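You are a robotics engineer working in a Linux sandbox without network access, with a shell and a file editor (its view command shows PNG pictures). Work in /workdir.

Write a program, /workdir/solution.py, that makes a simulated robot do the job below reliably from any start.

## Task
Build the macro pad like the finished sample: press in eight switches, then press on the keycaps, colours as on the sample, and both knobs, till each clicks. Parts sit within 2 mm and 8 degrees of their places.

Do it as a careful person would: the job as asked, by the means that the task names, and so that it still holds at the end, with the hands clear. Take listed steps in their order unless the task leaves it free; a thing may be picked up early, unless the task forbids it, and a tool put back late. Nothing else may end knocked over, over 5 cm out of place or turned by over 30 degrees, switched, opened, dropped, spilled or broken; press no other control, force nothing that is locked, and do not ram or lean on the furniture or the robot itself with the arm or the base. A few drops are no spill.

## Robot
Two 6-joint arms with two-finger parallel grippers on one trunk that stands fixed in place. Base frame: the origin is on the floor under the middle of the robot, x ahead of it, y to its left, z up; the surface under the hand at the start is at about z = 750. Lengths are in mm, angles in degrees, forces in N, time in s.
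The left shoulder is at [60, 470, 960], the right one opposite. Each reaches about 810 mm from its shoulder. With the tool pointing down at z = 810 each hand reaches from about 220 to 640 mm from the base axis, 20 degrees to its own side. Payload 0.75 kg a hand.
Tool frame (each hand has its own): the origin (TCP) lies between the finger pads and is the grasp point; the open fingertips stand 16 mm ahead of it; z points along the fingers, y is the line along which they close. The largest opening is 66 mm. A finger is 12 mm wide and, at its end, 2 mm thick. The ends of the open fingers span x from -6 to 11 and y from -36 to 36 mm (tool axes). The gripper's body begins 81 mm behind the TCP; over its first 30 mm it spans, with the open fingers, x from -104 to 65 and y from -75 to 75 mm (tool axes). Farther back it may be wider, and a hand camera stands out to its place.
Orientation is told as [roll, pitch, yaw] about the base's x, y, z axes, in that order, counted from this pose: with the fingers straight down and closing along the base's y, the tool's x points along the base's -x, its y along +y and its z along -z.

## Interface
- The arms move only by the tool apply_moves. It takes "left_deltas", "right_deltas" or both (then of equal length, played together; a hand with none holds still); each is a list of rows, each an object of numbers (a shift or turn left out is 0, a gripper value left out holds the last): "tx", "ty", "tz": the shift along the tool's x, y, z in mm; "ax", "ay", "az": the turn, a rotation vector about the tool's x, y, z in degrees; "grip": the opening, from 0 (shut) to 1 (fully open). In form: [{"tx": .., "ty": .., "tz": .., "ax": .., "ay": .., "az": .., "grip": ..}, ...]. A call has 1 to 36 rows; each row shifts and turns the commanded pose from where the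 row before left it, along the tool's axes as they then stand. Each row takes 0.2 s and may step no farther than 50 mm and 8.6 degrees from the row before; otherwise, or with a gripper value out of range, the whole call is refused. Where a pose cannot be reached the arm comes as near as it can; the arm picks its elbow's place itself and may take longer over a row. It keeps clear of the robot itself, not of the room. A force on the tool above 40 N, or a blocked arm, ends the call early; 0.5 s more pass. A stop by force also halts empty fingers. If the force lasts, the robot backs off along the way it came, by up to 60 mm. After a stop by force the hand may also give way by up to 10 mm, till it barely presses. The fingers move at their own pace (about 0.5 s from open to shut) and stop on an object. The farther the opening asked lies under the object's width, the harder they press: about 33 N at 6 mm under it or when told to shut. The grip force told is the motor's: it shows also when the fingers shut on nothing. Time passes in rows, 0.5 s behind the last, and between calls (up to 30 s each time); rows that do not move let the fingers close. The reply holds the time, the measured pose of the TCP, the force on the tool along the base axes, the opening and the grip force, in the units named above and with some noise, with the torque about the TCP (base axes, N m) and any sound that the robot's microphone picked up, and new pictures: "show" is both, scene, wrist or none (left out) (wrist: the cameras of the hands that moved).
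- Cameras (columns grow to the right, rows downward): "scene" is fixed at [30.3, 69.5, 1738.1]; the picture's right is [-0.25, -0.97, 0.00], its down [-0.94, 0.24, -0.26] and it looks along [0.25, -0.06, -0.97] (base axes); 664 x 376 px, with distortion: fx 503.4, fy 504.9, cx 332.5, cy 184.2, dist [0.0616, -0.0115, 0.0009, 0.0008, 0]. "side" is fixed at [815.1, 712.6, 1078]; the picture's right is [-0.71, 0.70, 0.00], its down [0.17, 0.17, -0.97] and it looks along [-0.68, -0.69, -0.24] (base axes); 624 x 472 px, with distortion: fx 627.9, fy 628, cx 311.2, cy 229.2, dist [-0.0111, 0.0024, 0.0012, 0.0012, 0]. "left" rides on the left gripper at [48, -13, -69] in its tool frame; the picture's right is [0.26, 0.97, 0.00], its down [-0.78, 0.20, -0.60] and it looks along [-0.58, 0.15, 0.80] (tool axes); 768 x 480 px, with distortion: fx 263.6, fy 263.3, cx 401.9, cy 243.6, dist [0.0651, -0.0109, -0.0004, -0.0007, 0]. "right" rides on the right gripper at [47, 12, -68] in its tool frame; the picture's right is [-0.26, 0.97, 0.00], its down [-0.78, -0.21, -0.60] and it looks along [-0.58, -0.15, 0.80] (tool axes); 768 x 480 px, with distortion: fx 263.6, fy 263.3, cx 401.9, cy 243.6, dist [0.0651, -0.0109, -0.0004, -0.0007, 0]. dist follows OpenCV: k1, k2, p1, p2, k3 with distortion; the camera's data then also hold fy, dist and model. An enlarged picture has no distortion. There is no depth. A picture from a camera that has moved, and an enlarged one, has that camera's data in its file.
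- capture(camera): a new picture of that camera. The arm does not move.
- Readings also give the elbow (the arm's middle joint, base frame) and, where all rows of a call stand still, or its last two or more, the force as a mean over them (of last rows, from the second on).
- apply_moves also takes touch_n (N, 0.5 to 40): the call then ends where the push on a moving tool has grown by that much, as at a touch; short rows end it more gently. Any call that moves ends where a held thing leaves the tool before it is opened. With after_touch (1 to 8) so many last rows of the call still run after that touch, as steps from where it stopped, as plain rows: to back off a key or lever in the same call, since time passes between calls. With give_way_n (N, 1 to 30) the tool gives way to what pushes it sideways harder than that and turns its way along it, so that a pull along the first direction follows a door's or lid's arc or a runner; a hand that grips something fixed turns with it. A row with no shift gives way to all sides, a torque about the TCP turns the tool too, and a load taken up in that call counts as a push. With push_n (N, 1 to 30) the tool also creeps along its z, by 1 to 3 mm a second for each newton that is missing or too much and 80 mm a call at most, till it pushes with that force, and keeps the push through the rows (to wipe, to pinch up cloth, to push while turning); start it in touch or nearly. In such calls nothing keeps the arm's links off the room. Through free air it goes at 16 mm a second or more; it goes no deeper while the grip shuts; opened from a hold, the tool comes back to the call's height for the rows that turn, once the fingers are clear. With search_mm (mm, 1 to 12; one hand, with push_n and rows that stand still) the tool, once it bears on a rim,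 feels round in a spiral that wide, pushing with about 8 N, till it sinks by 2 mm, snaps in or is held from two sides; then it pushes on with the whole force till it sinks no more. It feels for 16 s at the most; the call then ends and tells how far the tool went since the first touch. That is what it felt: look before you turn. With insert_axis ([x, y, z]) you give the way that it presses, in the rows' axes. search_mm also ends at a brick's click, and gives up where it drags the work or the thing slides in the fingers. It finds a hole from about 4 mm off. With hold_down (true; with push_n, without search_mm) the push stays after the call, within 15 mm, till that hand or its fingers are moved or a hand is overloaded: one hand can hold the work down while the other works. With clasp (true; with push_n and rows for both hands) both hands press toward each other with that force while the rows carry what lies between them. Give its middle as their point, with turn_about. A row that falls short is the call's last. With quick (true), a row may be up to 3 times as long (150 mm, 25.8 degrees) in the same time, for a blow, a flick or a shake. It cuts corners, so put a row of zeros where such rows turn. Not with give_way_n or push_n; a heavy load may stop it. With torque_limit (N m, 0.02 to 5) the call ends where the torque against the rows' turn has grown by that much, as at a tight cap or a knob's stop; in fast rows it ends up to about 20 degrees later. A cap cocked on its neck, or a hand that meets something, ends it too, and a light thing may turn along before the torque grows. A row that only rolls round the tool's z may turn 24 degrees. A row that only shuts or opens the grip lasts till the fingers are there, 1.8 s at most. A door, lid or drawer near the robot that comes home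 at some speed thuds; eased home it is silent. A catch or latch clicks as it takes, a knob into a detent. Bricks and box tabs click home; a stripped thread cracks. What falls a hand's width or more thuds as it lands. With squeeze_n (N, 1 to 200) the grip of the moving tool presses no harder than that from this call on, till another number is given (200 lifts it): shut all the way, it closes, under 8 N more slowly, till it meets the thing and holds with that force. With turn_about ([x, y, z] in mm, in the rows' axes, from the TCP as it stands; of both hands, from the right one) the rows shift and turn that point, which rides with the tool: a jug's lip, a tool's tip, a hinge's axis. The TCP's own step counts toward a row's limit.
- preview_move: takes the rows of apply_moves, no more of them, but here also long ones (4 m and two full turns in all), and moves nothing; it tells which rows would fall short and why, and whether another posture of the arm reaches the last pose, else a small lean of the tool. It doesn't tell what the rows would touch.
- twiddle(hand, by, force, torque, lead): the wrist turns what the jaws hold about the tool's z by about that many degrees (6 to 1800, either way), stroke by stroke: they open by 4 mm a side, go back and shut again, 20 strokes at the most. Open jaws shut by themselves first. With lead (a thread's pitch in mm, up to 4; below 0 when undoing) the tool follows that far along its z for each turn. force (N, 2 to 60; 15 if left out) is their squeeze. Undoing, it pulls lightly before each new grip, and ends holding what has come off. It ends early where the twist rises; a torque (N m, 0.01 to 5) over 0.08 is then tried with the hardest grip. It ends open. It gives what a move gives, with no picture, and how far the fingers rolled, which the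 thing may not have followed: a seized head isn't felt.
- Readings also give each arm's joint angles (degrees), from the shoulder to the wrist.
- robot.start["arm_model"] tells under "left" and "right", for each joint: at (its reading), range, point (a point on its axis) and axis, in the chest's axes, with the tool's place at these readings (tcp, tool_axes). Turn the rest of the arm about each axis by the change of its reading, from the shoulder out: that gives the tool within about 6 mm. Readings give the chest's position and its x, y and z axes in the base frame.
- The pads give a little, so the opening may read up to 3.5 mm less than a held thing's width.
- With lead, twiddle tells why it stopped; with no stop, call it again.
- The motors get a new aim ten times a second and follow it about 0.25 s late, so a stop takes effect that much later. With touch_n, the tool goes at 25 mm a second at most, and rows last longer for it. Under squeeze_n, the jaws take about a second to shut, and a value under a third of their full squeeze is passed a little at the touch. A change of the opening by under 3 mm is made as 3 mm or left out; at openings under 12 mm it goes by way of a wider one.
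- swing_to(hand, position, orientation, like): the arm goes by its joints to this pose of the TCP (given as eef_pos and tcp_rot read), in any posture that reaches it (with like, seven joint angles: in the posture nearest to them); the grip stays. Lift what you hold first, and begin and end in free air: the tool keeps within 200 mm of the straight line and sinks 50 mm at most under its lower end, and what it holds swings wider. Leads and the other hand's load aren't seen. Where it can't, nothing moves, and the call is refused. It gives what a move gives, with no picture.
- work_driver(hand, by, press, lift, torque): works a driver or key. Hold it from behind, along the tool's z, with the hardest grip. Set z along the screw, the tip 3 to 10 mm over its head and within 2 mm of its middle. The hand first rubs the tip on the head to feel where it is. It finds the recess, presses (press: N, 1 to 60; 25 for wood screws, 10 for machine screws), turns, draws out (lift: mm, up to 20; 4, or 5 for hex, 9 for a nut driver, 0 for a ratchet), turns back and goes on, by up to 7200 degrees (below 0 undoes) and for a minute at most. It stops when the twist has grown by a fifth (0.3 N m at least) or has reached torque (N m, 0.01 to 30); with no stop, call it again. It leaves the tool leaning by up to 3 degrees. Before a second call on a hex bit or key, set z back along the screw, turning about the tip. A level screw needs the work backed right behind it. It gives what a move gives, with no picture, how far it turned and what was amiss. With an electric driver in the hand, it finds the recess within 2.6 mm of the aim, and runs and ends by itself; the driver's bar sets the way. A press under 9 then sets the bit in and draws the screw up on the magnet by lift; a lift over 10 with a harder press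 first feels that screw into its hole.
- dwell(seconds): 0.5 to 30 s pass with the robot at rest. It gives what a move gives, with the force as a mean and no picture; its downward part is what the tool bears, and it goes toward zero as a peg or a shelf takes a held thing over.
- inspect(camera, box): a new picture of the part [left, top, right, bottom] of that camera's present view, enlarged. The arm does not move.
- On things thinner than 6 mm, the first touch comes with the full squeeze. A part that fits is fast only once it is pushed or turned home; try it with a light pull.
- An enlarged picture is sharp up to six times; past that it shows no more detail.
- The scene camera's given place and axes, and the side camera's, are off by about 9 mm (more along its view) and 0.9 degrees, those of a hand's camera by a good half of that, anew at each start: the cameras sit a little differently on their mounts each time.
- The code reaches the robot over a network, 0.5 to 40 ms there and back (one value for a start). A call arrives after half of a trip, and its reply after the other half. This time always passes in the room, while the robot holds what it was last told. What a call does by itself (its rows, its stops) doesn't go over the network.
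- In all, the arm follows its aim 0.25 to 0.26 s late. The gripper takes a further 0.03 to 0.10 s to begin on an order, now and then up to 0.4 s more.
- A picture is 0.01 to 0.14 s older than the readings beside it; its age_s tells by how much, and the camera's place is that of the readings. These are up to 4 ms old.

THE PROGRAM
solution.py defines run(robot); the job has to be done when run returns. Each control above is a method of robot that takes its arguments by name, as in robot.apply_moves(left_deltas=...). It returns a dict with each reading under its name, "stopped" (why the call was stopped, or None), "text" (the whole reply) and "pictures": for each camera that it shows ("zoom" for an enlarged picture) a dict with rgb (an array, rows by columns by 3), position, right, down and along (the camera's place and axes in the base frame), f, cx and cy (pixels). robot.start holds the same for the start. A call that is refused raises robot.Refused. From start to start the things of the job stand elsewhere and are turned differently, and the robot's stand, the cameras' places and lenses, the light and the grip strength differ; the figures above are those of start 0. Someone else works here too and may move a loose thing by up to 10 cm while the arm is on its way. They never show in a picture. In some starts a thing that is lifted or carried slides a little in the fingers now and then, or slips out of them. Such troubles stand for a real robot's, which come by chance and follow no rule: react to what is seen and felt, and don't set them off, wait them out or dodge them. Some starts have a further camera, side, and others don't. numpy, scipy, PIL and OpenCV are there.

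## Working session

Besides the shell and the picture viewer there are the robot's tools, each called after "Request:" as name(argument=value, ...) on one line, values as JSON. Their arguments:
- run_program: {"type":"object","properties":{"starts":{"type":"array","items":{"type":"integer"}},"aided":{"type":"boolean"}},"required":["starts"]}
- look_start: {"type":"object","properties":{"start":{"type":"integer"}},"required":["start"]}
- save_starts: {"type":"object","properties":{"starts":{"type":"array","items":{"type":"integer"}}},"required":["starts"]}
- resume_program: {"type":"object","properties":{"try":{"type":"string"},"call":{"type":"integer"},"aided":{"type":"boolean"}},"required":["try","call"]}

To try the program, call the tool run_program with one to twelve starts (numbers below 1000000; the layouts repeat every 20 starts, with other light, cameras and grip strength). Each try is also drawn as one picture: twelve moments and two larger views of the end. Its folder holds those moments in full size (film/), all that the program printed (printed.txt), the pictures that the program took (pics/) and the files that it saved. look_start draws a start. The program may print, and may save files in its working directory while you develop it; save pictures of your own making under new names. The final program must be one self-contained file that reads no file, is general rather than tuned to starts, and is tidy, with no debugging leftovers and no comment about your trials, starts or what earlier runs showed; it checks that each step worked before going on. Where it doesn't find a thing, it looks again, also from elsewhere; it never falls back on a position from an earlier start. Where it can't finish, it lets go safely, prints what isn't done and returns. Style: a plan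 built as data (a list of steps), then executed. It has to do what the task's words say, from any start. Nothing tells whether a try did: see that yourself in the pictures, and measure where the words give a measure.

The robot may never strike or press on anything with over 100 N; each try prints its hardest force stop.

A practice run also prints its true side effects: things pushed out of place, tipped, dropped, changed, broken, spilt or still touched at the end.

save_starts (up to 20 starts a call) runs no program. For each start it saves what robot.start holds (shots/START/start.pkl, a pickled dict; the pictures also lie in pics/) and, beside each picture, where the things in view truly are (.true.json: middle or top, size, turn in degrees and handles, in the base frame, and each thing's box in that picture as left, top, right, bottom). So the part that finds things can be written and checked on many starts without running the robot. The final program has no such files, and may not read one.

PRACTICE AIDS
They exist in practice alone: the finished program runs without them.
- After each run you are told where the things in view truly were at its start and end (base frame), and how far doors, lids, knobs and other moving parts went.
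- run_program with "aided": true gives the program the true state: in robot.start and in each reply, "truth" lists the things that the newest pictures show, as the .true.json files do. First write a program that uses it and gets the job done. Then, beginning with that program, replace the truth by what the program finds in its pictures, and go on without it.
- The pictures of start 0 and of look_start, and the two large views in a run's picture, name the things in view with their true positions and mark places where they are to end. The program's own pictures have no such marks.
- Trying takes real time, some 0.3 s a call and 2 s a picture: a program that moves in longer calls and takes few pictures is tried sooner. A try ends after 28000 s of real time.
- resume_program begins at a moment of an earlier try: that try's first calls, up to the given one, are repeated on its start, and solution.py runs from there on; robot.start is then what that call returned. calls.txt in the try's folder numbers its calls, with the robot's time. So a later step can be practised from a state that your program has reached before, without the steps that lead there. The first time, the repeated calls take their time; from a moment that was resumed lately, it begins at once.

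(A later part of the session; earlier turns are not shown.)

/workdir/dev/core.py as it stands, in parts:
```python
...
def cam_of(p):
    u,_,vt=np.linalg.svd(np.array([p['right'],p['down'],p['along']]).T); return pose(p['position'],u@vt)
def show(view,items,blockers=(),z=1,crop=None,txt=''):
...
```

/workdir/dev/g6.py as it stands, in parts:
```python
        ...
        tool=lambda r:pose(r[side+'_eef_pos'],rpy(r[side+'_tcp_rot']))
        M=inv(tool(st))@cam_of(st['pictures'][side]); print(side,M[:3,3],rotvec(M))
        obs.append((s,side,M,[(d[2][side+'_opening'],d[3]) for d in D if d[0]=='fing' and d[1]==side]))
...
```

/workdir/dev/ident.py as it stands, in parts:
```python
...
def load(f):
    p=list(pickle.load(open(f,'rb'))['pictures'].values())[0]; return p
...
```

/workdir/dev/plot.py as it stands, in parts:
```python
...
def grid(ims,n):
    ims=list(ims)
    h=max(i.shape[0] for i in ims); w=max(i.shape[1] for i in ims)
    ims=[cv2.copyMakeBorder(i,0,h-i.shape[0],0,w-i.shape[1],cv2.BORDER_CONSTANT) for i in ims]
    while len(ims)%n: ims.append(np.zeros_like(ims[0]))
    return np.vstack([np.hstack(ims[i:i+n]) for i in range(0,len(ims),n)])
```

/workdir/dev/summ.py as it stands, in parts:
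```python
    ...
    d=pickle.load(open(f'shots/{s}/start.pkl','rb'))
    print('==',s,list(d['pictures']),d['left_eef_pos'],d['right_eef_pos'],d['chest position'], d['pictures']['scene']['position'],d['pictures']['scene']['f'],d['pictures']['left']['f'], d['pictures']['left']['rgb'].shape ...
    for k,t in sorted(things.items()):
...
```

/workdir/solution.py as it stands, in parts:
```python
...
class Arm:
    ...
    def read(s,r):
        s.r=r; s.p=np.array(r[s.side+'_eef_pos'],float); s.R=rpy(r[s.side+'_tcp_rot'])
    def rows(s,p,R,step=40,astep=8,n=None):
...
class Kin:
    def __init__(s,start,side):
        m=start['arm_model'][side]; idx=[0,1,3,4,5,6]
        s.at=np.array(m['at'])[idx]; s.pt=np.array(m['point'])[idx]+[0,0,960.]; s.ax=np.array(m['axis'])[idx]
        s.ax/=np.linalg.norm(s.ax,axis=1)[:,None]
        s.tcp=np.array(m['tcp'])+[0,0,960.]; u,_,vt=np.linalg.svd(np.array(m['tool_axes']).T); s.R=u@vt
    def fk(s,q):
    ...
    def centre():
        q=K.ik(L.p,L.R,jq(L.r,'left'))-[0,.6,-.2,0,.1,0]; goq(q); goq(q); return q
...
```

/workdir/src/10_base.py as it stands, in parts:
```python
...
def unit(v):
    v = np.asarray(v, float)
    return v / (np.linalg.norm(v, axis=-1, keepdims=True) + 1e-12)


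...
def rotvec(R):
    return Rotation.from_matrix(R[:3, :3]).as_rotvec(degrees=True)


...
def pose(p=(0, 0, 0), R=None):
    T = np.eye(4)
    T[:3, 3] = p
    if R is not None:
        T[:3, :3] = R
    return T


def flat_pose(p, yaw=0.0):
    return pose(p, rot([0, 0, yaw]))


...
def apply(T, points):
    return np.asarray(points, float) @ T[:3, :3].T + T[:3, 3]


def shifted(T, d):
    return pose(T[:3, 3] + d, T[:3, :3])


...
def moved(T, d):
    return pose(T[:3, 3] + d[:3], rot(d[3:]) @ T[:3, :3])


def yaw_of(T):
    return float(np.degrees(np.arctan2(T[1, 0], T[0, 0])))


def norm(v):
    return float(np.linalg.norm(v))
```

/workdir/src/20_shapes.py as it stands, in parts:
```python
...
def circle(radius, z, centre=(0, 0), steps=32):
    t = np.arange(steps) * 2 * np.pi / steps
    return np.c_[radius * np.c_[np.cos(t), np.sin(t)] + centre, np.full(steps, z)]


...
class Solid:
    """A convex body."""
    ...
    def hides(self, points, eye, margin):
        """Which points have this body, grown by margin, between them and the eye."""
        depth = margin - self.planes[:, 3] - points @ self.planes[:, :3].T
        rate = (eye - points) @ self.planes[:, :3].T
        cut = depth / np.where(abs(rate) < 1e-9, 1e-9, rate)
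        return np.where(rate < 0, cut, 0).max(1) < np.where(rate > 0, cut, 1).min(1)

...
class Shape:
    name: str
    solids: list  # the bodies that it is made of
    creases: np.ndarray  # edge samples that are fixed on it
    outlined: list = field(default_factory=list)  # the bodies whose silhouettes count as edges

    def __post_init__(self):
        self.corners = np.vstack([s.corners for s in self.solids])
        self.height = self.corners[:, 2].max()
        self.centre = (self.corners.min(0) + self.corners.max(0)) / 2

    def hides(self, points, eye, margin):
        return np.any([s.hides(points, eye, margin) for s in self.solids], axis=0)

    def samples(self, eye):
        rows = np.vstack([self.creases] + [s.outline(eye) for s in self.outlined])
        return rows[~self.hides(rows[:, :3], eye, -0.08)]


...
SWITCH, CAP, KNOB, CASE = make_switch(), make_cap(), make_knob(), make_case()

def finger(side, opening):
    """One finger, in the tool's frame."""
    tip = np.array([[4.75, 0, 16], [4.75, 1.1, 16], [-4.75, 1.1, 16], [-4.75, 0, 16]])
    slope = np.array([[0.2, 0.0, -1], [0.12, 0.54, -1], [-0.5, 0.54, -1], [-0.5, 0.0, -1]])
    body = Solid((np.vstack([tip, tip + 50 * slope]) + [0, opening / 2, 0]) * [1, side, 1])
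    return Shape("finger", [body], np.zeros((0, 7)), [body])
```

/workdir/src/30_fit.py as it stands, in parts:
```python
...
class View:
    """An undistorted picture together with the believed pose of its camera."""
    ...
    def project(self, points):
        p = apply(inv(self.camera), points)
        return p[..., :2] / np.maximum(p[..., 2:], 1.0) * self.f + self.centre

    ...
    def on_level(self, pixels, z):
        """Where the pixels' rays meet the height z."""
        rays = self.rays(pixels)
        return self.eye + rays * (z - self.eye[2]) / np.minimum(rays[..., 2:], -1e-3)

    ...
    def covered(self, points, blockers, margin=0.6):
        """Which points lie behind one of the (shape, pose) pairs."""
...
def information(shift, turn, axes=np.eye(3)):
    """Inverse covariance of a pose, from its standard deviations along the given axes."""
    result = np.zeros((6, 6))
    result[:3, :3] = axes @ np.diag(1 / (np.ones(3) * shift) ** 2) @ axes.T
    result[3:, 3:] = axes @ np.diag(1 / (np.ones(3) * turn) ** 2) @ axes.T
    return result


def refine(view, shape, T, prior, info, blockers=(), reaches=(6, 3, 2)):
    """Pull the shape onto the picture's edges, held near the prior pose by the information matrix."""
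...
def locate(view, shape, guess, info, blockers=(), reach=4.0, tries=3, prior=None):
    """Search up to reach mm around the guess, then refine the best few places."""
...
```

```bash
cd /workdir; python3 - <<'E'
s=open('src/20_shapes.py').read()
i=s.index('def finger(')
s=s[:i]+'''def finger(side, opening):
    """The last 14 mm of one finger, in the tool's frame."""
    tip = np.array([[7.85, 0, 16], [7.85, 1.53, 16], [-2.14, 1.53, 16], [-2.14, 0, 16]])
    slope = np.array([[0.15, 0.09, -1], [0.19, 0.46, -1], [-0.34, 0.46, -1], [-0.34, 0.09, -1]])
    return (np.vstack([tip, tip + 45 * slope]) + [0, opening / 2 - 0.09, 0]) * [1, side, 1]


def make_fingers(opening):
    """Both fingers, in the tool's frame. Only their ends have edges, as they bulge farther up."""
    bodies = [Solid(finger(side, opening)) for side in (-1, 1)]
    return Shape("fingers", bodies, np.zeros((0, 7)), bodies, lowest=2.0)


'''
s=s.replace('''    outlined: list = field(default_factory=list)  # the bodies whose silhouettes count as edges
''','''    outlined: list = field(default_factory=list)  # the bodies whose silhouettes count as edges
    lowest: float = -np.inf  # edges below this z don't count
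''').replace('''        return rows[~self.hides(rows[:, :3], eye, -0.08)]''','''        rows = rows[rows[:, 2] > self.lowest]
        return rows[~self.hides(rows[:, :3], eye, -0.08)]''')
open('src/20_shapes.py','w').write(s)
E
cat > src/40_chain.py <<'E'
# ---------------------------------------------------------------- kinematics and calibration

JOINTS = [0, 1, 3, 4, 5, 6]  # the third of the seven angles that are read is no joint
# How far the readings may be off: joint zeros, the camera's mount (shift, turn), the arm's foot (shift, turn).
DOUBT = np.array([1.0, 0.5, 0.5, 3.0, 2.0, 3.0, 4.0, 4.0, 8.0, 0.4, 0.4, 0.4, 2.0, 2.0, 3.0, 0.3, 0.3, 0.3])
SIGHTING_NOISE = np.diag([0.25] * 3 + [0.12] * 3) ** 2


def square_up(axes):
    u, _, vt = np.linalg.svd(np.array(axes, float).T)
    return u @ vt


def tool_as_read(reply, side):
    R = Rotation.from_euler("xyz", reply[side + "_tcp_rot"], degrees=True).as_matrix()
    return pose(reply[side + "_eef_pos"], R @ TOOL_DOWN)


def camera_as_read(picture):
    return pose(picture["position"], square_up([picture["right"], picture["down"], picture["along"]]))


def twists(axes, points, at):
    """Shift (mm) and turn (degrees) at a point for one degree about each of the given lines, as columns."""
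    return np.c_[np.radians(np.cross(axes, at - points)), axes].T


def free_motions(T, at):
    """The same for the six motions of a frame."""
    return np.c_[np.r_[T[:3, :3], np.zeros((3, 3))], twists(T[:3, :3].T, T[:3, 3], at)]


def turn_covariance(R, spread):
    both = np.kron(np.eye(2), R)
    return both @ spread @ both.T


@dataclass(eq=False)
class Mark:
    """A thing that lies flat at a known height, which the calibration rests on."""
    pose: np.ndarray


@dataclass
class Sighting:
    q: np.ndarray
    pose: np.ndarray  # of the thing, in the camera's frame
    centre: np.ndarray  # the point that the spread is about, in the thing's frame
    spread: np.ndarray  # in the camera's axes
    mark: Mark  # None for the hand's own fingers


class Chain:
    """An arm's kinematics, together with the errors of its readings as learnt from the hand's camera."""

    def __init__(self, start, side):
        model = start["arm_model"][side]
        chest = pose(start["chest position"], square_up(start["chest axes"]))
        self.at = np.array(model["at"])[JOINTS]
        self.range = np.array(model["range"])[JOINTS]
        self.points = apply(chest, np.array(model["point"])[JOINTS])
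        self.axes = unit(np.array(model["axis"])[JOINTS]) @ chest[:3, :3].T
        self.tool_at = chest @ pose(model["tcp"], square_up(model["tool_axes"]))
        self.shoulder = self.points[1]
        self.mount = inv(tool_as_read(start, side)) @ camera_as_read(start["pictures"][side])
        self.errors = np.zeros(len(DOUBT))
        self.spread = np.diag(DOUBT ** 2)
        self.sightings = []

    def forward(self, q):
        """The tool's pose as it would be read, and the joints' axes and points."""
        R, shift = np.eye(3), np.zeros(3)
        axes, points = np.empty((6, 3)), np.empty((6, 3))
        for i in range(6):
            axes[i], points[i] = R @ self.axes[i], R @ self.points[i] + shift
            R = R @ rot(self.axes[i] * (q[i] - self.at[i]))
            shift = points[i] - R @ self.points[i]
        return pose(shift, R) @ self.tool_at, axes, points

    def jacobian(self, q):
        T, axes, points = self.forward(q)
        return twists(axes, points, T[:3, 3])

    def backward(self, T, q):
        """The joint angles near q at which the tool would read T; None if there are none."""
        q = np.array(q, float)
        for _ in range(40):
            now, axes, points = self.forward(q)
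            J = twists(axes, points, now[:3, 3])
            step = np.linalg.solve(J.T @ J + 1e-4 * np.eye(6), J.T @ gap(now, T))
            size = abs(step).max()
            q += step * min(1.0, 25 / (size + 1e-9))
            if size < 2e-3:
                return q if norm(gap(now, T)) < 0.1 else None
        return None

    @property
    def foot(self):
        return moved(pose(self.shoulder), self.errors[12:]) @ pose(-self.shoulder)

    @property
    def true_mount(self):
        return self.mount @ moved(pose(), self.errors[6:12])

    def tool(self, q):
        """Where the tool truly is at the angles q."""
        return self.foot @ self.forward(q + self.errors[:6])[0]

    def camera(self, q):
        return self.tool(q) @ self.true_mount

    def angles_for(self, T, q):
        """The angles near q that truly bring the tool to T; None if it is out of reach."""
        q = self.backward(inv(self.foot) @ T, q + self.errors[:6])
        return None if q is None else q - self.errors[:6]

    def sensitivity(self, q, at):
        """How a point that is fixed to the camera moves with each of the errors."""
        T, axes, points = self.forward(q + self.errors[:6])
        return np.c_[twists(axes, points, at), free_motions(T @ self.true_mount, at),
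                     free_motions(pose(self.shoulder), at)]

    def learn(self, q, view, shape, fit, mark):
        """Take in one more sighting of a mark or of the fingers, and adjust the errors and the marks to all."""
        back = inv(view.camera)
        spread = turn_covariance(back[:3, :3], fit.spread) + SIGHTING_NOISE
        self.sightings.append(Sighting(q, back @ fit.pose, shape.centre, spread, mark))
        if len(self.sightings) > 45:
            del self.sightings[12]
        for _ in range(3 if len(self.sightings) < 12 else 1):
            self.adjust()

    def adjust(self):
        marks = list(dict.fromkeys(s.mark for s in self.sightings if s.mark))
        count = len(DOUBT)
        H = np.diag(np.r_[1 / DOUBT ** 2, np.full(3 * len(marks), 1e-6)])
        pull = -H[:, :count] @ self.errors
        for s in self.sightings:
            tool = self.tool(s.q)
            camera = tool @ self.true_mount
            seen = camera @ s.pose @ pose(s.centre)
            J = np.zeros((6, len(H)))
            J[:, :count] = self.sensitivity(s.q, seen[:3, 3])
            if s.mark:
                J[[0, 1, 5], count + 3 * marks.index(s.mark) + np.arange(3)] = -1
            else:
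                J[:, :6] = J[:, 12:] = 0
            miss = gap(seen, (s.mark.pose if s.mark else tool) @ pose(s.centre))
            weight = np.linalg.inv(turn_covariance(camera[:3, :3], s.spread))
            if len(self.sightings) > 6:
                weight /= 1 + miss @ weight @ miss / 30
            H += J.T @ weight @ J
            pull += J.T @ weight @ miss
        step = np.linalg.solve(H, pull)
        self.errors += step[:count]
        self.spread = np.linalg.inv(H)[:count, :count]
        for mark, (x, y, yaw) in zip(marks, step[count:].reshape(-1, 3)):
            mark.pose = moved(mark.pose, np.array([x, y, 0, 0, 0, yaw]))


E
cat > src/50_arm.py <<'E'
# ---------------------------------------------------------------- moving an arm

FULL_OPENING = 66.0
# How far each joint rests from its aim (degrees) after it has slid downward, and after it has slid upward.
USUAL_LAG = np.array([[0.15, 1.6, 0.25, 0.25, 0.45, 0.2], [-0.15, -0.5, -0.45, -0.25, 0.0, -0.1]])
WHOLE_PICTURE = (0, 0, 768, 480)


class Unreachable(Exception):
    """The arm can't take a pose."""


def between(A, B, share):
    return moved(A, share * gap(A, B))


class Arm:
    """Moves one hand to true poses, allowing for the errors of the readings and for the joints' friction."""

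    def __init__(self, robot, side):
        self.robot, self.side = robot, side
        self.chain = Chain(robot.start, side)
        self.lag = USUAL_LAG.copy()
        self.q = np.array(robot.start[side + "_joint angles"])[JOINTS]
        self.note(robot.start)
        self.aim = self.q.copy()

    def note(self, reply):
        self.reply = reply
        rough = np.array(reply[self.side + "_joint angles"])[JOINTS]
        exact = self.chain.backward(tool_as_read(reply, self.side), rough)
        self.q = rough if exact is None else exact
        self.opening = reply[self.side + "_opening"]
        self.force = np.array(reply[self.side + "_ft_force"])
        return reply

    @property
    def tool(self):
        return self.chain.tool(self.q)

    def resync(self):
        """In free air: set the motors' aim outright, as rows only tell steps."""
        self.aim = self.q - self.lag.mean(0)
        T = self.chain.forward(self.aim)[0]
        turn = Rotation.from_matrix(T[:3, :3] @ TOOL_DOWN).as_euler("xyz", degrees=True)
        self.note(self.robot.swing_to(hand=self.side, position=T[:3, 3].tolist(), orientation=turn.tolist(),
                                      like=np.insert(self.aim, 2, 0).tolist()))

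    def send(self, aims, grip=None, **options):
        """Play a list of joint aims, one row each, or more where a step is too long."""
        rows, T = [], self.chain.forward(self.aim)[0]
        for aim in aims:
            goal = self.chain.forward(aim)[0]
            whole = gap(T, goal)
            count = int(max(norm(whole[:3]) / 48, norm(whole[3:]) / 8.4)) + 1
            for _ in range(count):
                step = (whole.reshape(2, 3) / count @ T[:3, :3]).ravel()
                rows.append(dict(zip(("tx", "ty", "tz", "ax", "ay", "az"), step.tolist())))
                T = moved(T, whole / count)
        if grip is not None:
            rows[0]["grip"] = float(np.clip(grip / FULL_OPENING, 0, 1))
        self.aim = np.array(aims[-1])
        for first in range(0, len(rows), 36):
            self.note(self.robot.apply_moves(**{self.side + "_deltas": rows[first:first + 36]}, **options))
            if self.reply["stopped"]:
                break
        return self.reply

    def trace(self, goals, pace):
        """Joint angles along straight lines through the goals, pace mm apart and slowing down at the end."""
        track, T, q = [], self.tool, self.q
        for goal in goals:
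            whole = gap(T, goal)
            count = int(max(norm(whole[:3]) / pace, norm(whole[3:]) / 7.5)) + 1
            shares = list(np.arange(1, count + 1) / count)
            if goal is goals[-1] and norm(whole) / count > 8:
                shares.insert(-1, 1 - 3 * count / norm(whole) / count)
            for share in shares:
                q = self.chain.angles_for(between(T, goal, share), q)
                if q is None:
                    raise Unreachable(f"the {self.side} hand can't get to {goal[:3, 3].round()}")
                track.append(q)
            T = goal
        return track

    def follow(self, track, **options):
        """Aim beyond each of the joint angles by as much as friction will hold the joint back."""
        aims, q, sliding = [], self.q, np.zeros(6)
        for goal in track:
            sliding = np.clip(sliding + (goal - q) / 0.04, -1, 1)
            aims.append(goal - self.lag.mean(0) - sliding * (self.lag[1] - self.lag[0]) / 2)
            q = goal
        self.send(aims, **options)
        return sliding

    def go(self, *goals, pace=40.0, **options):
        before = self.q
        sliding = self.follow(self.trace(goals, pace), **options)
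        if not self.reply["stopped"]:
            for joint in np.flatnonzero((abs(sliding) == 1) & (abs(self.q - before) > 0.1)):
                way = int(sliding[joint] > 0)
                self.lag[way, joint] += 0.7 * (self.q[joint] - self.aim[joint] - self.lag[way, joint])
        return self.reply

    def set_grip(self, opening, **options):
        row = {"grip": float(np.clip(opening / FULL_OPENING, 0, 1))}
        return self.note(self.robot.apply_moves(**{self.side + "_deltas": [row]}, **options))

    def look(self, box=WHOLE_PICTURE):
        """An undistorted picture of a part of the hand camera's view."""
        picture = self.robot.inspect(camera=self.side, box=[int(v) for v in box])["pictures"]["zoom"]
        q = self.chain.backward(camera_as_read(picture) @ inv(self.chain.mount), self.q)
        self.q = self.q if q is None else q
        return View(picture, self.chain.camera(self.q))

    def box_around(self, points, least=128):
        """The part of the hand camera's view that holds the points, in the shape of a picture."""
        lens = self.robot.start["pictures"][self.side]
        p = apply(inv(self.chain.camera(self.q)), points)
        flat = p[:, :2] / np.maximum(p[:, 2:], 10.0)
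        r2 = np.minimum((flat ** 2).sum(1, keepdims=True), 3.0)
        pixels = flat * (1 + lens["dist"][0] * r2 + lens["dist"][1] * r2 ** 2) * lens["f"] + [lens["cx"], lens["cy"]]
        low, high = pixels.min(0), pixels.max(0)
        half = np.array([0.5, 0.3125]) * np.clip(max(high[0] - low[0], 1.6 * (high[1] - low[1])), least, 768)
        middle = np.clip((low + high) / 2, half, np.array(WHOLE_PICTURE[2:]) - half)
        return np.r_[middle - half, middle + half].round()


E
cat > dev/build.py <<'E'
import glob,sys
parts=sorted(glob.glob('/workdir/src/[0-8]*.py'))+sys.argv[1:]
open('/workdir/solution.py','w').write(''.join(open(f).read() for f in parts))
compile(open('/workdir/solution.py').read(),'solution.py','exec')
E
cat > dev/dbg.py <<'E'


# ---- dev layer
import sys,pickle,time
sys.stdout=open('log.txt','w',buffering=1)
np.set_printoptions(suppress=True,linewidth=220,precision=2)
_N=[0]
def snap(view,items,txt='',blockers=(),keep=True):
    im=view.rgb[...,::-1].copy()
    for k,(shape,T) in enumerate(items):
        rows=shape.samples(apply(inv(T),view.eye)); P=apply(T,rows[:,:3]); P=P[~view.covered(P,[b for b in blockers if b[1] is not T])]
        for u in view.project(P):
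            if abs(u).max()<5000: cv2.circle(im,(int(u[0]*16),int(u[1]*16)),15,[(0,255,0),(255,0,255),(255,255,0)][k%3],-1,cv2.LINE_AA,4)
    _N[0]+=1; txt=f'{_N[0]} '+txt
    cv2.putText(im,txt,(3,18),0,.6,(0,0,0),3);cv2.putText(im,txt,(3,18),0,.6,(255,255,0))
    cv2.imwrite(f's{_N[0]:03d}.jpg',im)
    if keep: pickle.dump(dict(pic=dict(rgb=view.rgb,f=view.f,cx=view.centre[0],cy=view.centre[1]),camera=view.camera,items=[(s.name,T) for s,T in items],blockers=[(s.name,T) for s,T in blockers],txt=txt),open(f's{_N[0]:03d}.pkl','wb'))
    print('  snap',txt)
def extra(reply):
    return ' | '.join(l for l in reply['text'].split('\n') if not l.startswith(('left','right','chest','t:')))
E
cat > dev/sm.py <<'E'
import sys,glob,cv2
sys.path.insert(0,'/workdir/dev')
from plot import grid
d,n,sc=sys.argv[1],int(sys.argv[2]),float(sys.argv[3])
d=glob.glob(f'/workdir/runs/{d}*')[0]
ids=[]
for a in sys.argv[4:]:
    ids+=list(range(int(a.split('-')[0]),int(a.split('-')[-1])+1))
ims=[cv2.imread(f'{d}/s{i:03d}.jpg') for i in ids]
cv2.imwrite('/workdir/dev/o.png',grid([cv2.resize(im,None,fx=sc,fy=sc,interpolation=cv2.INTER_AREA) for im in ims if im is not None],n))
E
cd dev; cat > t1.py <<'E'
from core import *
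import json
# test part fits
ims=[]
for run,names,shape,xy in (('004',['sw0','sw1','sw2'],SWITCH,None),('005',['cap0','cap1','cap2','cap3'],CAP,(290,239)),('005',['knob0','knob1','knob2','knob3'],KNOB,None)):
    for n in names:
        r=pickle.load(open(f'../runs/{run}_start0/{n}.pkl','rb')); p=r['pictures']['zoom']; v=View(p,cam_of(p))
        hsv=cv2.cvtColor(v.rgb,cv2.COLOR_RGB2HSV)
        g=v.rgb.astype(float)
        m=(g[...,0]-g[...,1]>60)&(g[...,1]-g[...,2]<20) if shape is SWITCH else (g[...,1]-g[...,2]>70)
        c=np.median(np.argwhere(m),0)[::-1]
        P=v.on_level(c,750+shape.height-2); t=time.time()
        fits=[locate(v,shape,flat_pose([*P[:2],750],y),information([10,10,8],[3,3,20]),reach=4,tries=1) for y in (range(0,90,15) if shape is not KNOB else [0])]
        f=max(fits,key=lambda f:f.score); f=refine(v,shape,f.pose,f.pose,information([10,10,8],[3,3,20]))
        print(n,[round(f.score,2) for f in fits],f.score,f.pose[:3,3],rotvec(f.pose),np.sqrt(np.diag(f.spread)),time.time()-t)
        ims.append(show(v,[(shape,f.pose)],crop=170,txt=f'{n} {f.score:.2f}'))
cv2.imwrite('o.png',grid(ims,4))
E
python3 t1.py
```

```text
sw0 [0.27, 0.77, 0.24, 0.13, 0.13, 0.14] 0.7729706094534822 [446.63 215.82 752.9 ] [-3.2   0.55 13.15] [0.07 0.01 0.16 0.16 0.25 0.14] 0.09713244438171387
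sw1 [0.17, 0.73, 0.17, 0.14, 0.14, 0.15] 0.731886638726673 [438.85 224.22 751.5 ] [-1.88  1.57 13.37] [0.08 0.02 0.08 0.11 0.17 0.12] 0.10658621788024902
sw2 [0.22, 0.49, 0.26, 0.16, 0.14, 0.14] 0.7347212343945853 [441.39 227.87 753.37] [-0.15  1.4  13.63] [0.12 0.06 0.1  0.16 0.16 0.19] 0.10027384757995605
cap0 [0.17, 0.78, 0.21, 0.12, 0.15, 0.14] 0.783065242556534 [293.88 234.71 750.45] [-3.78  1.68 14.17] [0.05 0.03 0.12 0.14 0.17 0.14] 0.07733297348022461
cap1 [0.18, 0.74, 0.22, 0.19, 0.17, 0.18] 0.7388777695462477 [291.08 238.79 751.35] [-1.53  1.62 14.43] [0.02 0.05 0.11 0.24 0.17 0.14] 0.07724738121032715
cap2 [0.2, 0.76, 0.19, 0.11, 0.12, 0.19] 0.7623616223620225 [290.57 239.1  750.62] [-3.48  1.39 14.16] [0.04 0.05 0.12 0.16 0.17 0.16] 0.07575654983520508
cap3 [0.26, 0.72, 0.17, 0.14, 0.11, 0.12] 0.7515571647354756 [290.64 236.62 751.17] [-3.13  2.47 13.84] [0.09 0.02 0.11 0.14 0.17 0.13] 0.07629656791687012
knob0 [0.81] 0.8102692398197086 [245.32 156.24 751.36] [-2.85  1.2   1.37] [0.03 0.01 0.07 0.1  0.12 0.86] 0.02085590362548828
knob1 [0.79] 0.790863615971415 [243.42 160.45 751.36] [-2.74  1.06  0.87] [0.02 0.03 0.07 0.13 0.12 0.97] 0.02083563804626465
knob2 [0.43] 0.8164654514814983 [243.   161.62 751.11] [-2.3   0.87  1.42] [0.04 0.03 0.08 0.11 0.14 0.9 ] 0.020958662033081055
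knob3 [0.8] 0.7933401256313374 [242.76 158.69 751.59] [-2.25  1.52  0.63] [0.07 0.01 0.08 0.12 0.12 0.95] 0.020477294921875
```

View /workdir/dev/o.png

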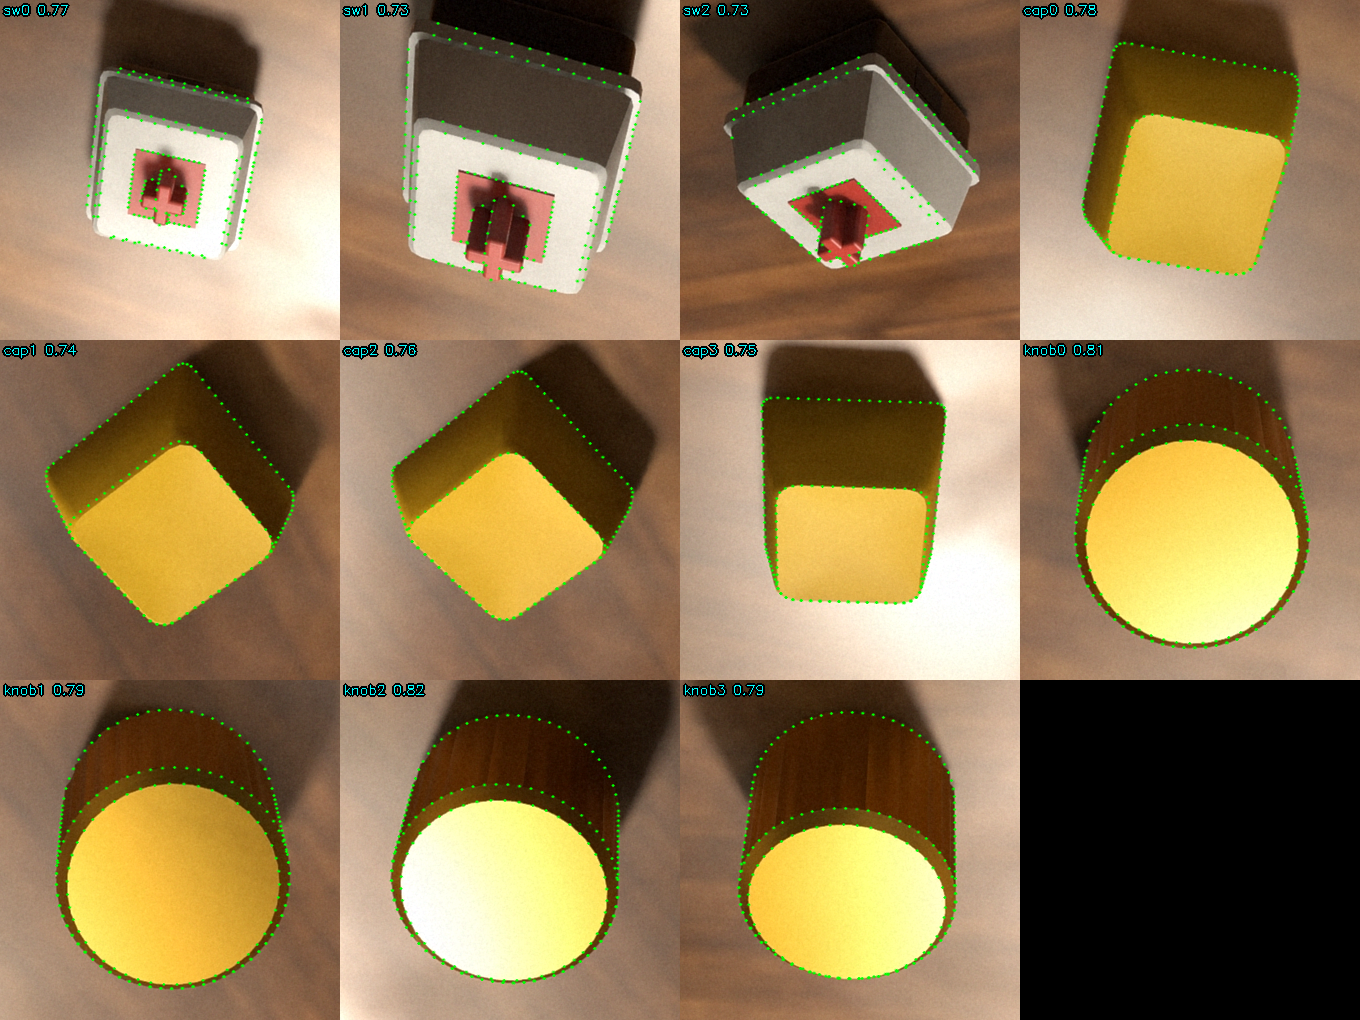

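```bash
cd /workdir; cat >> src/50_arm.py <<'E'
def tool_turn(yaw, lean=0.0):
    """The tool pointing down, turned by yaw and then leant about its closing line (its camera rises)."""
    return rot([0, 0, yaw]) @ TOOL_DOWN @ rot([0, lean, 0])


E
cat > dev/exp1.py <<'E'
def vp(arm,target,d,yaw,lean=0,roll=0,ray=(-.25,0.05,1)):
    R=tool_turn(yaw,lean)@rot([roll,0,0]); c=arm.chain.true_mount[:3,3]
    return pose(np.array(target)-R@(c+d*unit(np.array(ray)*[1,-np.sign(c[1]),1])),R)
def pose_info(arm,at,extra_shift,extra_turn,use=True):
    J=arm.chain.sensitivity(arm.q,at); S=J@arm.chain.spread@J.T+np.diag(np.r_[np.ones(3)*extra_shift,np.ones(3)*extra_turn]**2)
    return np.linalg.inv(S)
def hand(arm): return [(make_fingers(arm.opening),arm.tool)]
def see_case(arm,mark,reach,blk=(),tag=''):
    v=arm.look(arm.box_around(apply(mark.pose,CASE.corners*[1.15,1.2,1])))
    b=hand(arm)+list(blk)
    f=locate(v,CASE,mark.pose,pose_info(arm,mark.pose[:3,3],[4,4,1],[.5,.5,2]),b,reach=reach,tries=4)
    f=refine(v,CASE,f.pose,f.pose,information(10,5),b)
    print('case',tag,f.score,f.count,gap(mark.pose,f.pose),np.sqrt(np.diag(f.spread)))
    arm.chain.learn(arm.q,v,CASE,f,mark); print('   errors',arm.chain.errors,mark.pose[:3,3],yaw_of(mark.pose))
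    snap(v,[(CASE,f.pose)],f'case {f.score:.2f}',b,keep=False)
def see_fingers(arm):
    F=make_fingers(arm.opening); v=arm.look([274,130,530,290]); T=arm.tool
    info=information(6,.4)
    f=locate(v,F,T,info,reach=9,tries=4); f=refine(v,F,f.pose,f.pose,info)
    print('fingers',f.score,f.count,gap(pose(),inv(T)@f.pose),np.sqrt(np.diag(f.spread)))
    arm.chain.learn(arm.q,v,F,f,None); print('   errors',arm.chain.errors)
    snap(v,[(F,f.pose)],f'fingers {f.score:.2f}')
def go(arm,*T,tag='',**k):
    r=arm.go(*T,**k); g=gap(T[-1],arm.tool)
    print(f'go {tag} t={r["t"]} z={arm.tool[2,3]:.1f} err',g,'lag',arm.q-arm.aim,'F',arm.force,'op',arm.opening,r['stopped'],extra(r)); return r
def see_part(arm,shape,guess,yaws,reach=6,blk=()):
    v=arm.look(arm.box_around(apply(guess,shape.centre+(shape.corners-shape.centre)*2.2)))
    b=hand(arm)+list(blk); info=information([10,10,3],[2,2,15])
    f=max((locate(v,shape,guess@flat_pose([0,0,0],y),info,b,reach=reach,tries=2) for y in yaws),key=lambda f:f.score)
    f=refine(v,shape,f.pose,f.pose,information([10,10,5],[5,5,15]),b)
    print(shape.name,f.score,f.pose[:3,3],rotvec(f.pose),'moved',gap(guess,f.pose)); snap(v,[(shape,f.pose)],f'{shape.name} {f.score:.2f}',b); return f
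def near_yaw(y,want): return want+(y-want+45)%90-45
def pick(arm,shape,xy,tip,width,yaw0=0,squeeze=200):
    g=flat_pose([*xy,750]); go(arm,shifted(arm.tool,UP*max(0,850-arm.tool[2,3])),vp(arm,[*xy,755],150,yaw0,ray=(-.45,.1,1)),tag='view',grip=width+14)
    f=see_part(arm,shape,g,range(0,90,15) if shape is not KNOB else [0],reach=12)
    for h in (14,0):
        yaw=near_yaw(yaw_of(f.pose),yaw0); R=tool_turn(yaw); p=f.pose[:3,3].copy(); 
        G=pose(p+UP*(tip+16)-R@[2.9,0,0],R)
        if h: go(arm,shifted(G,UP*(h+12)),shifted(G,UP*h),tag='hover'); f=see_part(arm,shape,f.pose,[0],reach=3)
        else: go(arm,G,pace=6,tag='down')
    for i in range(2):
        if abs(gap(G,arm.tool)[:3]).max()>.6: go(arm,G,tag='fix')
    f=see_part(arm,shape,f.pose,[0],reach=3); print('in tool',gap(pose([2.9,0,16+tip]),pose((inv(arm.tool)@f.pose)[:3,3])))
    r=arm.set_grip(0,squeeze_n=squeeze); print('closed',arm.opening,r[arm.side+'_gripper_force'],extra(r))
    f=see_part(arm,shape,f.pose,[0],reach=3); H=inv(arm.tool)@f.pose
    go(arm,shifted(arm.tool,UP*60),tag='lift'); f=see_part(arm,shape,arm.tool@H,[0],reach=3); H=inv(arm.tool)@f.pose
    print('held',H[:3,3],rotvec(TOOL_DOWN@H[:3,:3]))
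    return H
def setup(robot,case,yaw):
    L,Rr=Arm(robot,'left'),Arm(robot,'right'); L.resync(); Rr.resync()
    go(Rr,pose([330,-330,1000],tool_turn(0)))
    mark=Mark(flat_pose([*case,769],yaw)); c=mark.pose[:3,3].copy()
    for i,(d,y,l,r) in enumerate(((230,0,0,0),(190,-40,10,0),(170,-90,0,8),(200,20,-10,-10),(160,70,0,0),(170,10,15,5))):
        go(L,vp(L,c,d,y,l,r),grip=66 if i<5 else 20); see_case(L,mark,25 if i<2 else 10)
    see_fingers(L)
    return L,Rr,mark
def hover(L,shape,H,mark,seat,h,yaw0,blk=()):
    def goal(H,h):
        S=mark.pose@seat
        cands=[shifted(S@flat_pose([0,0,0],k*90),UP*h)@inv(H) for k in range(4)] if shape is not KNOB else [shifted(S@flat_pose([0,0,0],k*5),UP*h)@inv(H) for k in range(72)]
        return min(cands,key=lambda T:norm(rotvec(T[:3,:3]@tool_turn(yaw0).T)))
    go(L,goal(H,h+45),goal(H,h+15),tag='over')
    see_case(L,mark,5,[(shape,L.tool@H)]+list(blk))
    f=see_part(L,shape,L.tool@H,[0],reach=2); H=inv(L.tool)@f.pose
    go(L,goal(H,h),pace=6,tag='hover')
    for i in range(4):
        if norm(gap(goal(H,h),L.tool)[:2])>.35: go(L,goal(H,h),tag='fix')
    return H,goal
def run(robot):
    L,Rr,mark=setup(robot,(411,113),-81)
    H=pick(L,SWITCH,(441,219),4.0,15.6)
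    seat=pose([*KEYS[0],-5])
    H,goal=hover(L,SWITCH,H,mark,seat,8,9)
    f=see_part(L,SWITCH,L.tool@H,[0],reach=2)
    for h in (6,4,2,0,-2,-4,-6,-9,-12,-15,-18,-21):
        T=goal(H,h); q=L.chain.angles_for(T,L.q); L.send([q-L.lag[1]*[0,1,0,0,0,0]-L.lag.mean(0)*[1,0,1,1,1,1]]); r=L.reply
        print('h',h,r['t'],gap(goal(H,0),L.tool),L.force,L.opening,r['stopped'],extra(r))
        if h in (2,-2,-6,-12,-21) or r['stopped']:
            f=see_part(L,SWITCH,L.tool@H,[0],reach=4); print('   in case',(inv(mark.pose@seat)@f.pose)[:3,3])
        if r['stopped']: break
    r=L.set_grip(26); print(extra(r))
    go(L,shifted(L.tool,UP*30)); f=see_part(L,SWITCH,mark.pose@seat,[0],reach=4); print('   in case',(inv(mark.pose@seat)@f.pose)[:3,3])
    see_case(L,mark,5,[(SWITCH,mark.pose@seat)])
E
python3 dev/build.py dev/dbg.py dev/exp1.py
```

```text
(no output)
```

Request:
run_program(starts=[0])

```text
start 0: the program ran to its end; ended at 44 s after 58 calls; force stops 1, the hardest at 43 N; side effects: none; picture: runs/008_start0/film.png
truly, at the start (base frame, mm): macro pad case middle [411.0, 113.0, 765.0], turned -81.0 degrees; key switch middle [257.0, 90.0, 758.0], turned 14.0 degrees; red blank keycap middle [359.0, -159.0, 755.0], turned 97.0 degrees; key switch middle [248.0, 283.0, 758.0], turned -62.0 degrees; white blank keycap middle [293.0, -94.0, 760.0], turned -177.0 degrees; key switch middle [467.0, 324.0, 758.0], turned 106.0 degrees; teal blank keycap middle [286.0, -225.0, 755.0], turned 29.0 degrees; key switch middle [494.0, 133.0, 758.0], turned 38.0 degrees; yellow blank keycap middle [290.0, 239.0, 755.0], turned 11.0 degrees; key switch middle [441.0, 219.0, 758.0], turned 11.0 degrees; teal blank keycap middle [260.0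, 46.0, 755.0], turned 174.0 degrees; key switch middle [310.0, 357.0, 758.0], turned 115.0 degrees; yellow blank keycap middle [351.0, -203.0, 755.0], turned -147.0 degrees; key switch middle [256.0, 432.0, 758.0], turned 20.0 degrees; white blank keycap middle [357.0, 214.0, 755.0], turned -72.0 degrees; key switch middle [226.0, 379.0, 758.0], turned 21.0 degrees
truly, at the end (base frame, mm): macro pad case middle [411.0, 112.0, 765.0], turned -81.0 degrees; key switch middle [257.0, 90.0, 758.0], turned 14.0 degrees; red blank keycap middle [359.0, -159.0, 755.0], turned 97.0 degrees; key switch middle [248.0, 283.0, 758.0], turned -62.0 degrees; white blank keycap middle [293.0, -94.0, 760.0], turned -177.0 degrees; key switch middle [467.0, 324.0, 758.0], turned 106.0 degrees; teal blank keycap middle [286.0, -225.0, 755.0], turned 29.0 degrees; key switch middle [494.0, 133.0, 758.0], turned 38.0 degrees; yellow blank keycap middle [290.0, 239.0, 755.0], turned 11.0 degrees; key switch middle [441.0, 214.0, 758.0], turned 13.0 degrees; teal blank keycap middle [260.0, 46.0, 755.0], turned 174.0 degrees; key switch middle [310.0, 357.0, 758.0], turned 115.0 degrees; yellow blank keycap middle [351.0, -203.0, 755.0], turned -147.0 degrees; key switch middle [256.0, 432.0, 758.0], turned 20.0 degrees; white blank keycap middle [357.0, 214.0, 755.0], turned -72.0 degrees; key switch middle [226.0, 379.0, 758.0], turned 21.0 degrees
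```

```bash
cd /workdir; cut -c1-260 runs/008_start0/log.txt | grep -v snap; python3 dev/sm.py 008 4 0.45 1-20
```

```text
go  t=3.7 z=998.4 err [-0.5  1.3 -1.6 -0.1  0.3 -0.1] lag [ 0.38  1.9  -0.45  0.05  0.46  0.52] F [7.2 4.3 2.7] op 66.1 None 
go  t=5.6 z=913.4 err [-1.85  0.65 -9.1   1.    0.9  -0.21] lag [ 0.27  0.56  0.24 -0.3   0.74  0.13] F [-8.1  7.4 -1.5] op 66.1 None 
case  0.7982325716621075 421 [  1.9  -11.44  -0.48  -3.76   1.37   1.28] [0.03 0.02 0.1  0.12 0.12 0.03]
   errors [ 0.    0.05  0.07 -3.57  1.56 -0.02  0.03  0.2  -1.02 -0.03  0.07  0.05 -0.    0.    0.18  0.04 -0.01 -0.  ] [420.58 123.41 769.  ] -80.56689375373439
go  t=7.7 z=876.7 err [-0.86  1.34 -4.02  0.26  0.42  0.49] lag [ 0.13  0.46  0.68 -0.08 -0.17  0.51] F [-11.2  10.4  -1.3] op 66.1 None 
case  0.7647968173717228 433 [-1.36 -4.24 -1.46 -0.3   0.23 -0.02] [0.03 0.04 0.12 0.17 0.22 0.04]
   errors [-0.    0.04  0.2  -3.6   1.36  1.02  1.04 -4.02 -6.33  0.12  0.17  0.09 -0.   -0.   -0.69  0.05 -0.03  0.  ] [414.06 123.03 769.  ] -79.52855293357075
go  t=9.7 z=845.0 err [ -1.65   1.53 -15.04   0.9    0.91   0.04] lag [ 0.17  3.13 -0.24 -0.15  0.19  0.41] F [ 11.7 -10.1  -0.7] op 66.1 None 
case  0.6883906614642317 366 [ 0.19 -0.09  0.17 -0.15 -0.28 -0.23] [0.03 0.04 0.13 0.17 0.22 0.05]
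   errors [-0.    0.18  0.3  -3.55  1.24  1.83  1.47 -3.43 -7.61  0.03  0.09  0.01  0.    0.    0.02  0.09  0.02  0.  ] [413.59 123.27 769.  ] -78.76360462327634
go  t=13.6 z=886.4 err [-0.76  0.86 -1.09  0.05  0.01 -0.17] lag [-0.13  0.19  1.14  0.2  -0.48 -0.16] F [-8.5 11.  -0.9] op 66.1 None 
case  0.7442797878233561 435 [-1.24 -0.17  0.49  0.15 -0.17  0.14] [0.05 0.06 0.13 0.11 0.11 0.05]
   errors [-0.   -0.03  0.6  -3.55  1.1   1.25  1.08 -4.59 -5.51  0.19  0.08  0.02  0.    0.    1.34  0.09 -0.1   0.  ] [412.98 123.55 769.  ] -79.31445879337964
go  t=15.8 z=851.0 err [-0.41  0.28 -1.99  0.32  0.19 -0.05] lag [ 0.22  2.97 -0.43 -0.25  0.5  -0.1 ] F [ 8.6 -8.7 -1.8] op 66.1 None 
case  0.7564245047382904 419 [-0.14 -0.12 -0.08 -0.19 -0.16  0.16] [0.03 0.04 0.12 0.16 0.21 0.05]
   errors [-0.   -0.01  0.55 -3.53  1.16  1.29  1.01 -4.44 -5.95  0.13  0.08  0.02 -0.   -0.    1.1   0.1  -0.06  0.  ] [412.76 123.47 769.  ] -79.22881938601377
go  t=18.3 z=854.8 err [-0.33  0.94 -0.01  0.14  0.07 -0.01] lag [ 0.17  0.17  1.11 -0.3  -0.31  0.41] F [-10.8   7.4   0.4] op 20.6 None 
case  0.8085658854047568 423 [-0.17 -0.08  0.05 -0.12 -0.03 -0.19] [0.02 0.03 0.08 0.12 0.17 0.03]
   errors [-0.   -0.    0.62 -3.52  1.06  1.38  0.99 -4.34 -6.13  0.12  0.08  0.02 -0.   -0.    1.65  0.14 -0.03  0.  ] [412.68 123.47 769.  ] -79.17525574621625
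fingers 0.8808528433147772 86 [ 0.39 -0.19 -1.81 -0.33 -0.15  0.21] [0.07 0.06 0.2  0.24 0.23 0.17]
   errors [-0.   -0.12  0.54 -3.49  1.03  0.89  0.83 -4.95 -4.65  0.22  0.24 -0.24  0.    0.    3.46  0.35  0.01  0.  ]
go view t=20.0 z=823.1 err [ 0.34  0.41  2.   -0.17 -0.26 -0.31] lag [ 0.11  2.51 -0.18  0.22  0.3   0.04] F [ 8.6 -6.2 -3.2] op 29.4 None 
switch 0.7051143766794638 [439.33 230.53 753.06] [ 0.1  -0.21 12.37] moved [-1.67 11.53  3.06  0.1  -0.21 12.37]
go hover t=21.6 z=786.6 err [-0.96 -1.01 -0.48  0.13 -0.3  -0.1 ] lag [ 0.4   0.12  0.03 -0.43 -0.03  0.32] F [ 1.2 -2.1  4.3] op 29.4 None 
switch 0.6618467377830609 [439.22 230.16 752.3 ] [ 0.23  0.04 12.35] moved [-0.12 -0.37 -0.76  0.1   0.27 -0.02]
go down t=22.9 z=772.8 err [ 0.49 -1.62  0.53  0.06 -0.18  0.15] lag [ 0.34  0.2   0.82 -0.47  0.15  0.63] F [-8.2  4.4  3.2] op 29.4 None 
go fix t=23.7 z=772.2 err [-0.6  -0.52 -0.09 -0.11  0.11  0.05] lag [ 0.16  2.62 -0.02 -0.07  0.14  0.43] F [ 7.8 -6.5 -4.4] op 29.4 None 
go fix t=24.4 z=773.9 err [ 1.17 -0.04  1.64  0.1  -0.35 -0.16] lag [ 0.16  1.13  0.73 -0.15 -0.05  0.01] F [-5.4  2.9 -1. ] op 29.4 None 
switch 0.6957661966915861 [439.61 229.99 752.97] [-0.09 -0.03 12.29] moved [ 0.39 -0.17  0.67 -0.32 -0.1  -0.07]
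in tool [ 1.15 -0.05  1.34  0.    0.    0.  ]
closed 12.9 32.9 
switch 0.6630531533760746 [439.51 230.19 752.83] [ 3.7   0.52 12.29] moved [-0.1   0.2  -0.14  3.7   0.95  0.01]
go lift t=27.0 z=834.6 err [-0.54  0.79 -0.41  0.21  0.19 -0.07] lag [ 0.13  2.67  0.89 -0.16 -0.1   0.27] F [-2.6  0.7 -1. ] op 0.0 stopped in row 3 (left hand): the held thing left the tool; the commanded pose is now the measured one stopped in row 3 (left h
switch 0.02973103553828059 [439.13 231.06 812.49] [ 3.89  0.93 19.29] moved [ 0.24 -0.01  0.06 -0.    0.    7.09]
held [ 4.22  0.38 22.31] [3.74 0.77 7.01]
go over t=28.6 z=794.7 err [ -6.45   3.21 -14.69   1.27   1.81  -0.24] lag [0.   2.01 0.11 0.25 0.36 0.09] F [ 0.7 -0.9  3.3] op 0.0 None 
case  0.5399472759495482 275 [-1.25  0.69  0.09  0.32 -0.05  0.14] [0.09 0.05 0.12 0.1  0.08 0.06]
   errors [-0.   -0.01  0.1  -3.46  1.34  1.02  0.87 -4.88 -4.52  0.23  0.23 -0.24 -0.    0.    2.39  0.33  0.02  0.  ] [413.62 122.76 769.  ] -79.20656605838406
switch 0.261926667623698 [372.91 164.74 772.54] [ 2.66  2.95 12.15] moved [ 0.8  -0.69  0.34  1.2   1.35  1.55]
go hover t=29.5 z=785.3 err [-3.07  0.87 -8.57  0.52  0.88 -0.04] lag [0.25 3.75 0.04 0.27 0.19 0.04] F [ 6.1 -4.3  0.2] op 0.0 None 
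go fix t=30.4 z=785.2 err [-4.    2.32 -8.71  0.92  1.09 -0.12] lag [ 0.26  3.73  0.17  0.25 -0.03 -0.08] F [ 4.3 -4.1 -1.4] op 0.0 None 
go fix t=31.4 z=785.7 err [-2.7   2.27 -8.21  0.83  0.67  0.07] lag [ 0.26  3.63  0.75 -0.01  0.16  0.26] F [ 0.3  0.  -1.1] op 0.0 None 
go fix t=32.3 z=786.0 err [-2.21  1.85 -7.92  0.74  0.56  0.16] lag [ 0.26  3.62  0.95 -0.11 -0.28  0.51] F [-2.5  1.6 -2.9] op 0.0 None 
go fix t=33.2 z=786.3 err [-2.56  0.65 -7.58  0.43  0.67 -0.05] lag [ 0.26  3.6   0.91  0.34 -0.33 -0.01] F [ 1.2 -2.  -1.9] op 0.0 None 
switch 0.4589512117801384 [377.59 161.83 765.53] [-0.74  1.89 10.54] moved [ 1.74 -0.89  1.1  -1.35  1.14 -0.19]
h 6 34.0 [-1.3   0.1   0.09  0.24  0.37 -0.07] [ 1.5 -1.1  1.4] 0.0 None 
h 4 34.8 [-1.19  0.51 -0.09  0.34  0.37 -0.07] [ 0.5 -1.1  1.8] 0.0 None 
h 2 35.5 [-0.93  0.48 -1.1   0.24  0.28 -0.09] [ 1.1 -1.   2.5] 0.0 None 
switch 0.44632272678805873 [378.99 162.08 762.45] [-0.52  1.07 10.61] moved [ 1.36 -0.39 -0.46 -0.85  0.74 -0.09]
   in case [-0.11  0.35 -1.55]
h 0 36.3 [-1.14  0.76 -2.98  0.33  0.28 -0.09] [ 0.8 -0.1  3.4] 0.0 None 
h -2 37.0 [-1.17  0.45 -4.68  0.32  0.29 -0.1 ] [-0.2 -0.1  3.1] 0.0 None 
switch 0.4781033687357281 [381.18 161.86 759.52] [-0.06  0.13 11.11] moved [ 3.79 -0.62  0.2  -0.39 -0.17  0.42]
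   in case [ 0.51  2.46 -4.48]
h -4 37.9 [-1.09  0.53 -6.07  0.31  0.29 -0.01] [0.7 1.1 6.4] 0.0 None 
h -6 38.6 [-0.89  0.42 -6.17  0.32  0.19 -0.01] [-1.6  2.4 12.2] 0.0 None 
switch 0.4961600366591229 [381.8  163.28 758.09] [ 0.39  0.27 10.99] moved [4.09 0.83 0.26 0.04 0.12 0.21]
   in case [-0.76  3.33 -5.91]
h -9 39.4 [-0.61  0.2  -6.28  0.22  0.09 -0.13] [-4.1  3.6 15.4] 0.0 None 
h -12 40.1 [-0.14 -0.64 -6.41  0.02 -0.1  -0.25] [-4.   4.8 18.9] 0.0 None 
switch 0.5399940829870595 [381.49 161.91 759.52] [ 0.05 -0.27 10.92] moved [ 2.93  0.63  1.94  0.05 -0.16  0.37]
   in case [ 0.52  2.77 -4.48]
h -15 40.9 [ 0.14 -0.96 -6.63 -0.08 -0.2  -0.26] [-8.5  7.7 25.1] 0.0 None 
h -18 41.6 [ 0.24 -1.06 -6.73 -0.07 -0.2  -0.36] [-10.4  11.1  30.1] 0.0 None 
h -21 42.4 [ 0.51 -1.07 -6.64 -0.18 -0.2  -0.36] [-12.7  13.1  35. ] 0.0 None 
switch 0.46131027485641046 [381.72 161.7  759.19] [ 0.14 -0.01 11.15] moved [2.49 0.91 1.84 0.32 0.2  0.72]
   in case [ 0.78  2.96 -4.81]
stops so far: 1, the hardest at 43 N | stopped in row 1 (left hand): the force on the tool passed its limit at 43 N (the readings are from after the stop); the commanded pose is now the measured one
go  t=44.3 z=821.3 err [-0.06 -0.53 11.59  0.08  0.25 -0.31] lag [ 0.08  1.43  0.21  0.15  2.   -0.13] F [-0.4  0.4 -5.9] op 0.0 None stops so far: 1, the hardest at 43 N
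switch 0.2629922118408931 [378.26 161.26 763.76] [  0.13   1.61 -79.18] moved [-0.41 -0.64 -0.24  1.04  1.07  0.02]
   in case [ 0.56 -0.53 -0.24]
case  0.6802386581545007 283 [-0.53 -1.01  1.11  0.24 -0.03 -0.01] [0.07 0.04 0.11 0.09 0.09 0.05]
   errors [ 0.   -0.2   0.25 -3.43  1.39  1.31  0.96 -4.88 -4.6   0.22  0.21 -0.24  0.    0.    1.35  0.34  0.03 -0.  ] [413.02 122.96 769.  ] -78.92707129916599
```

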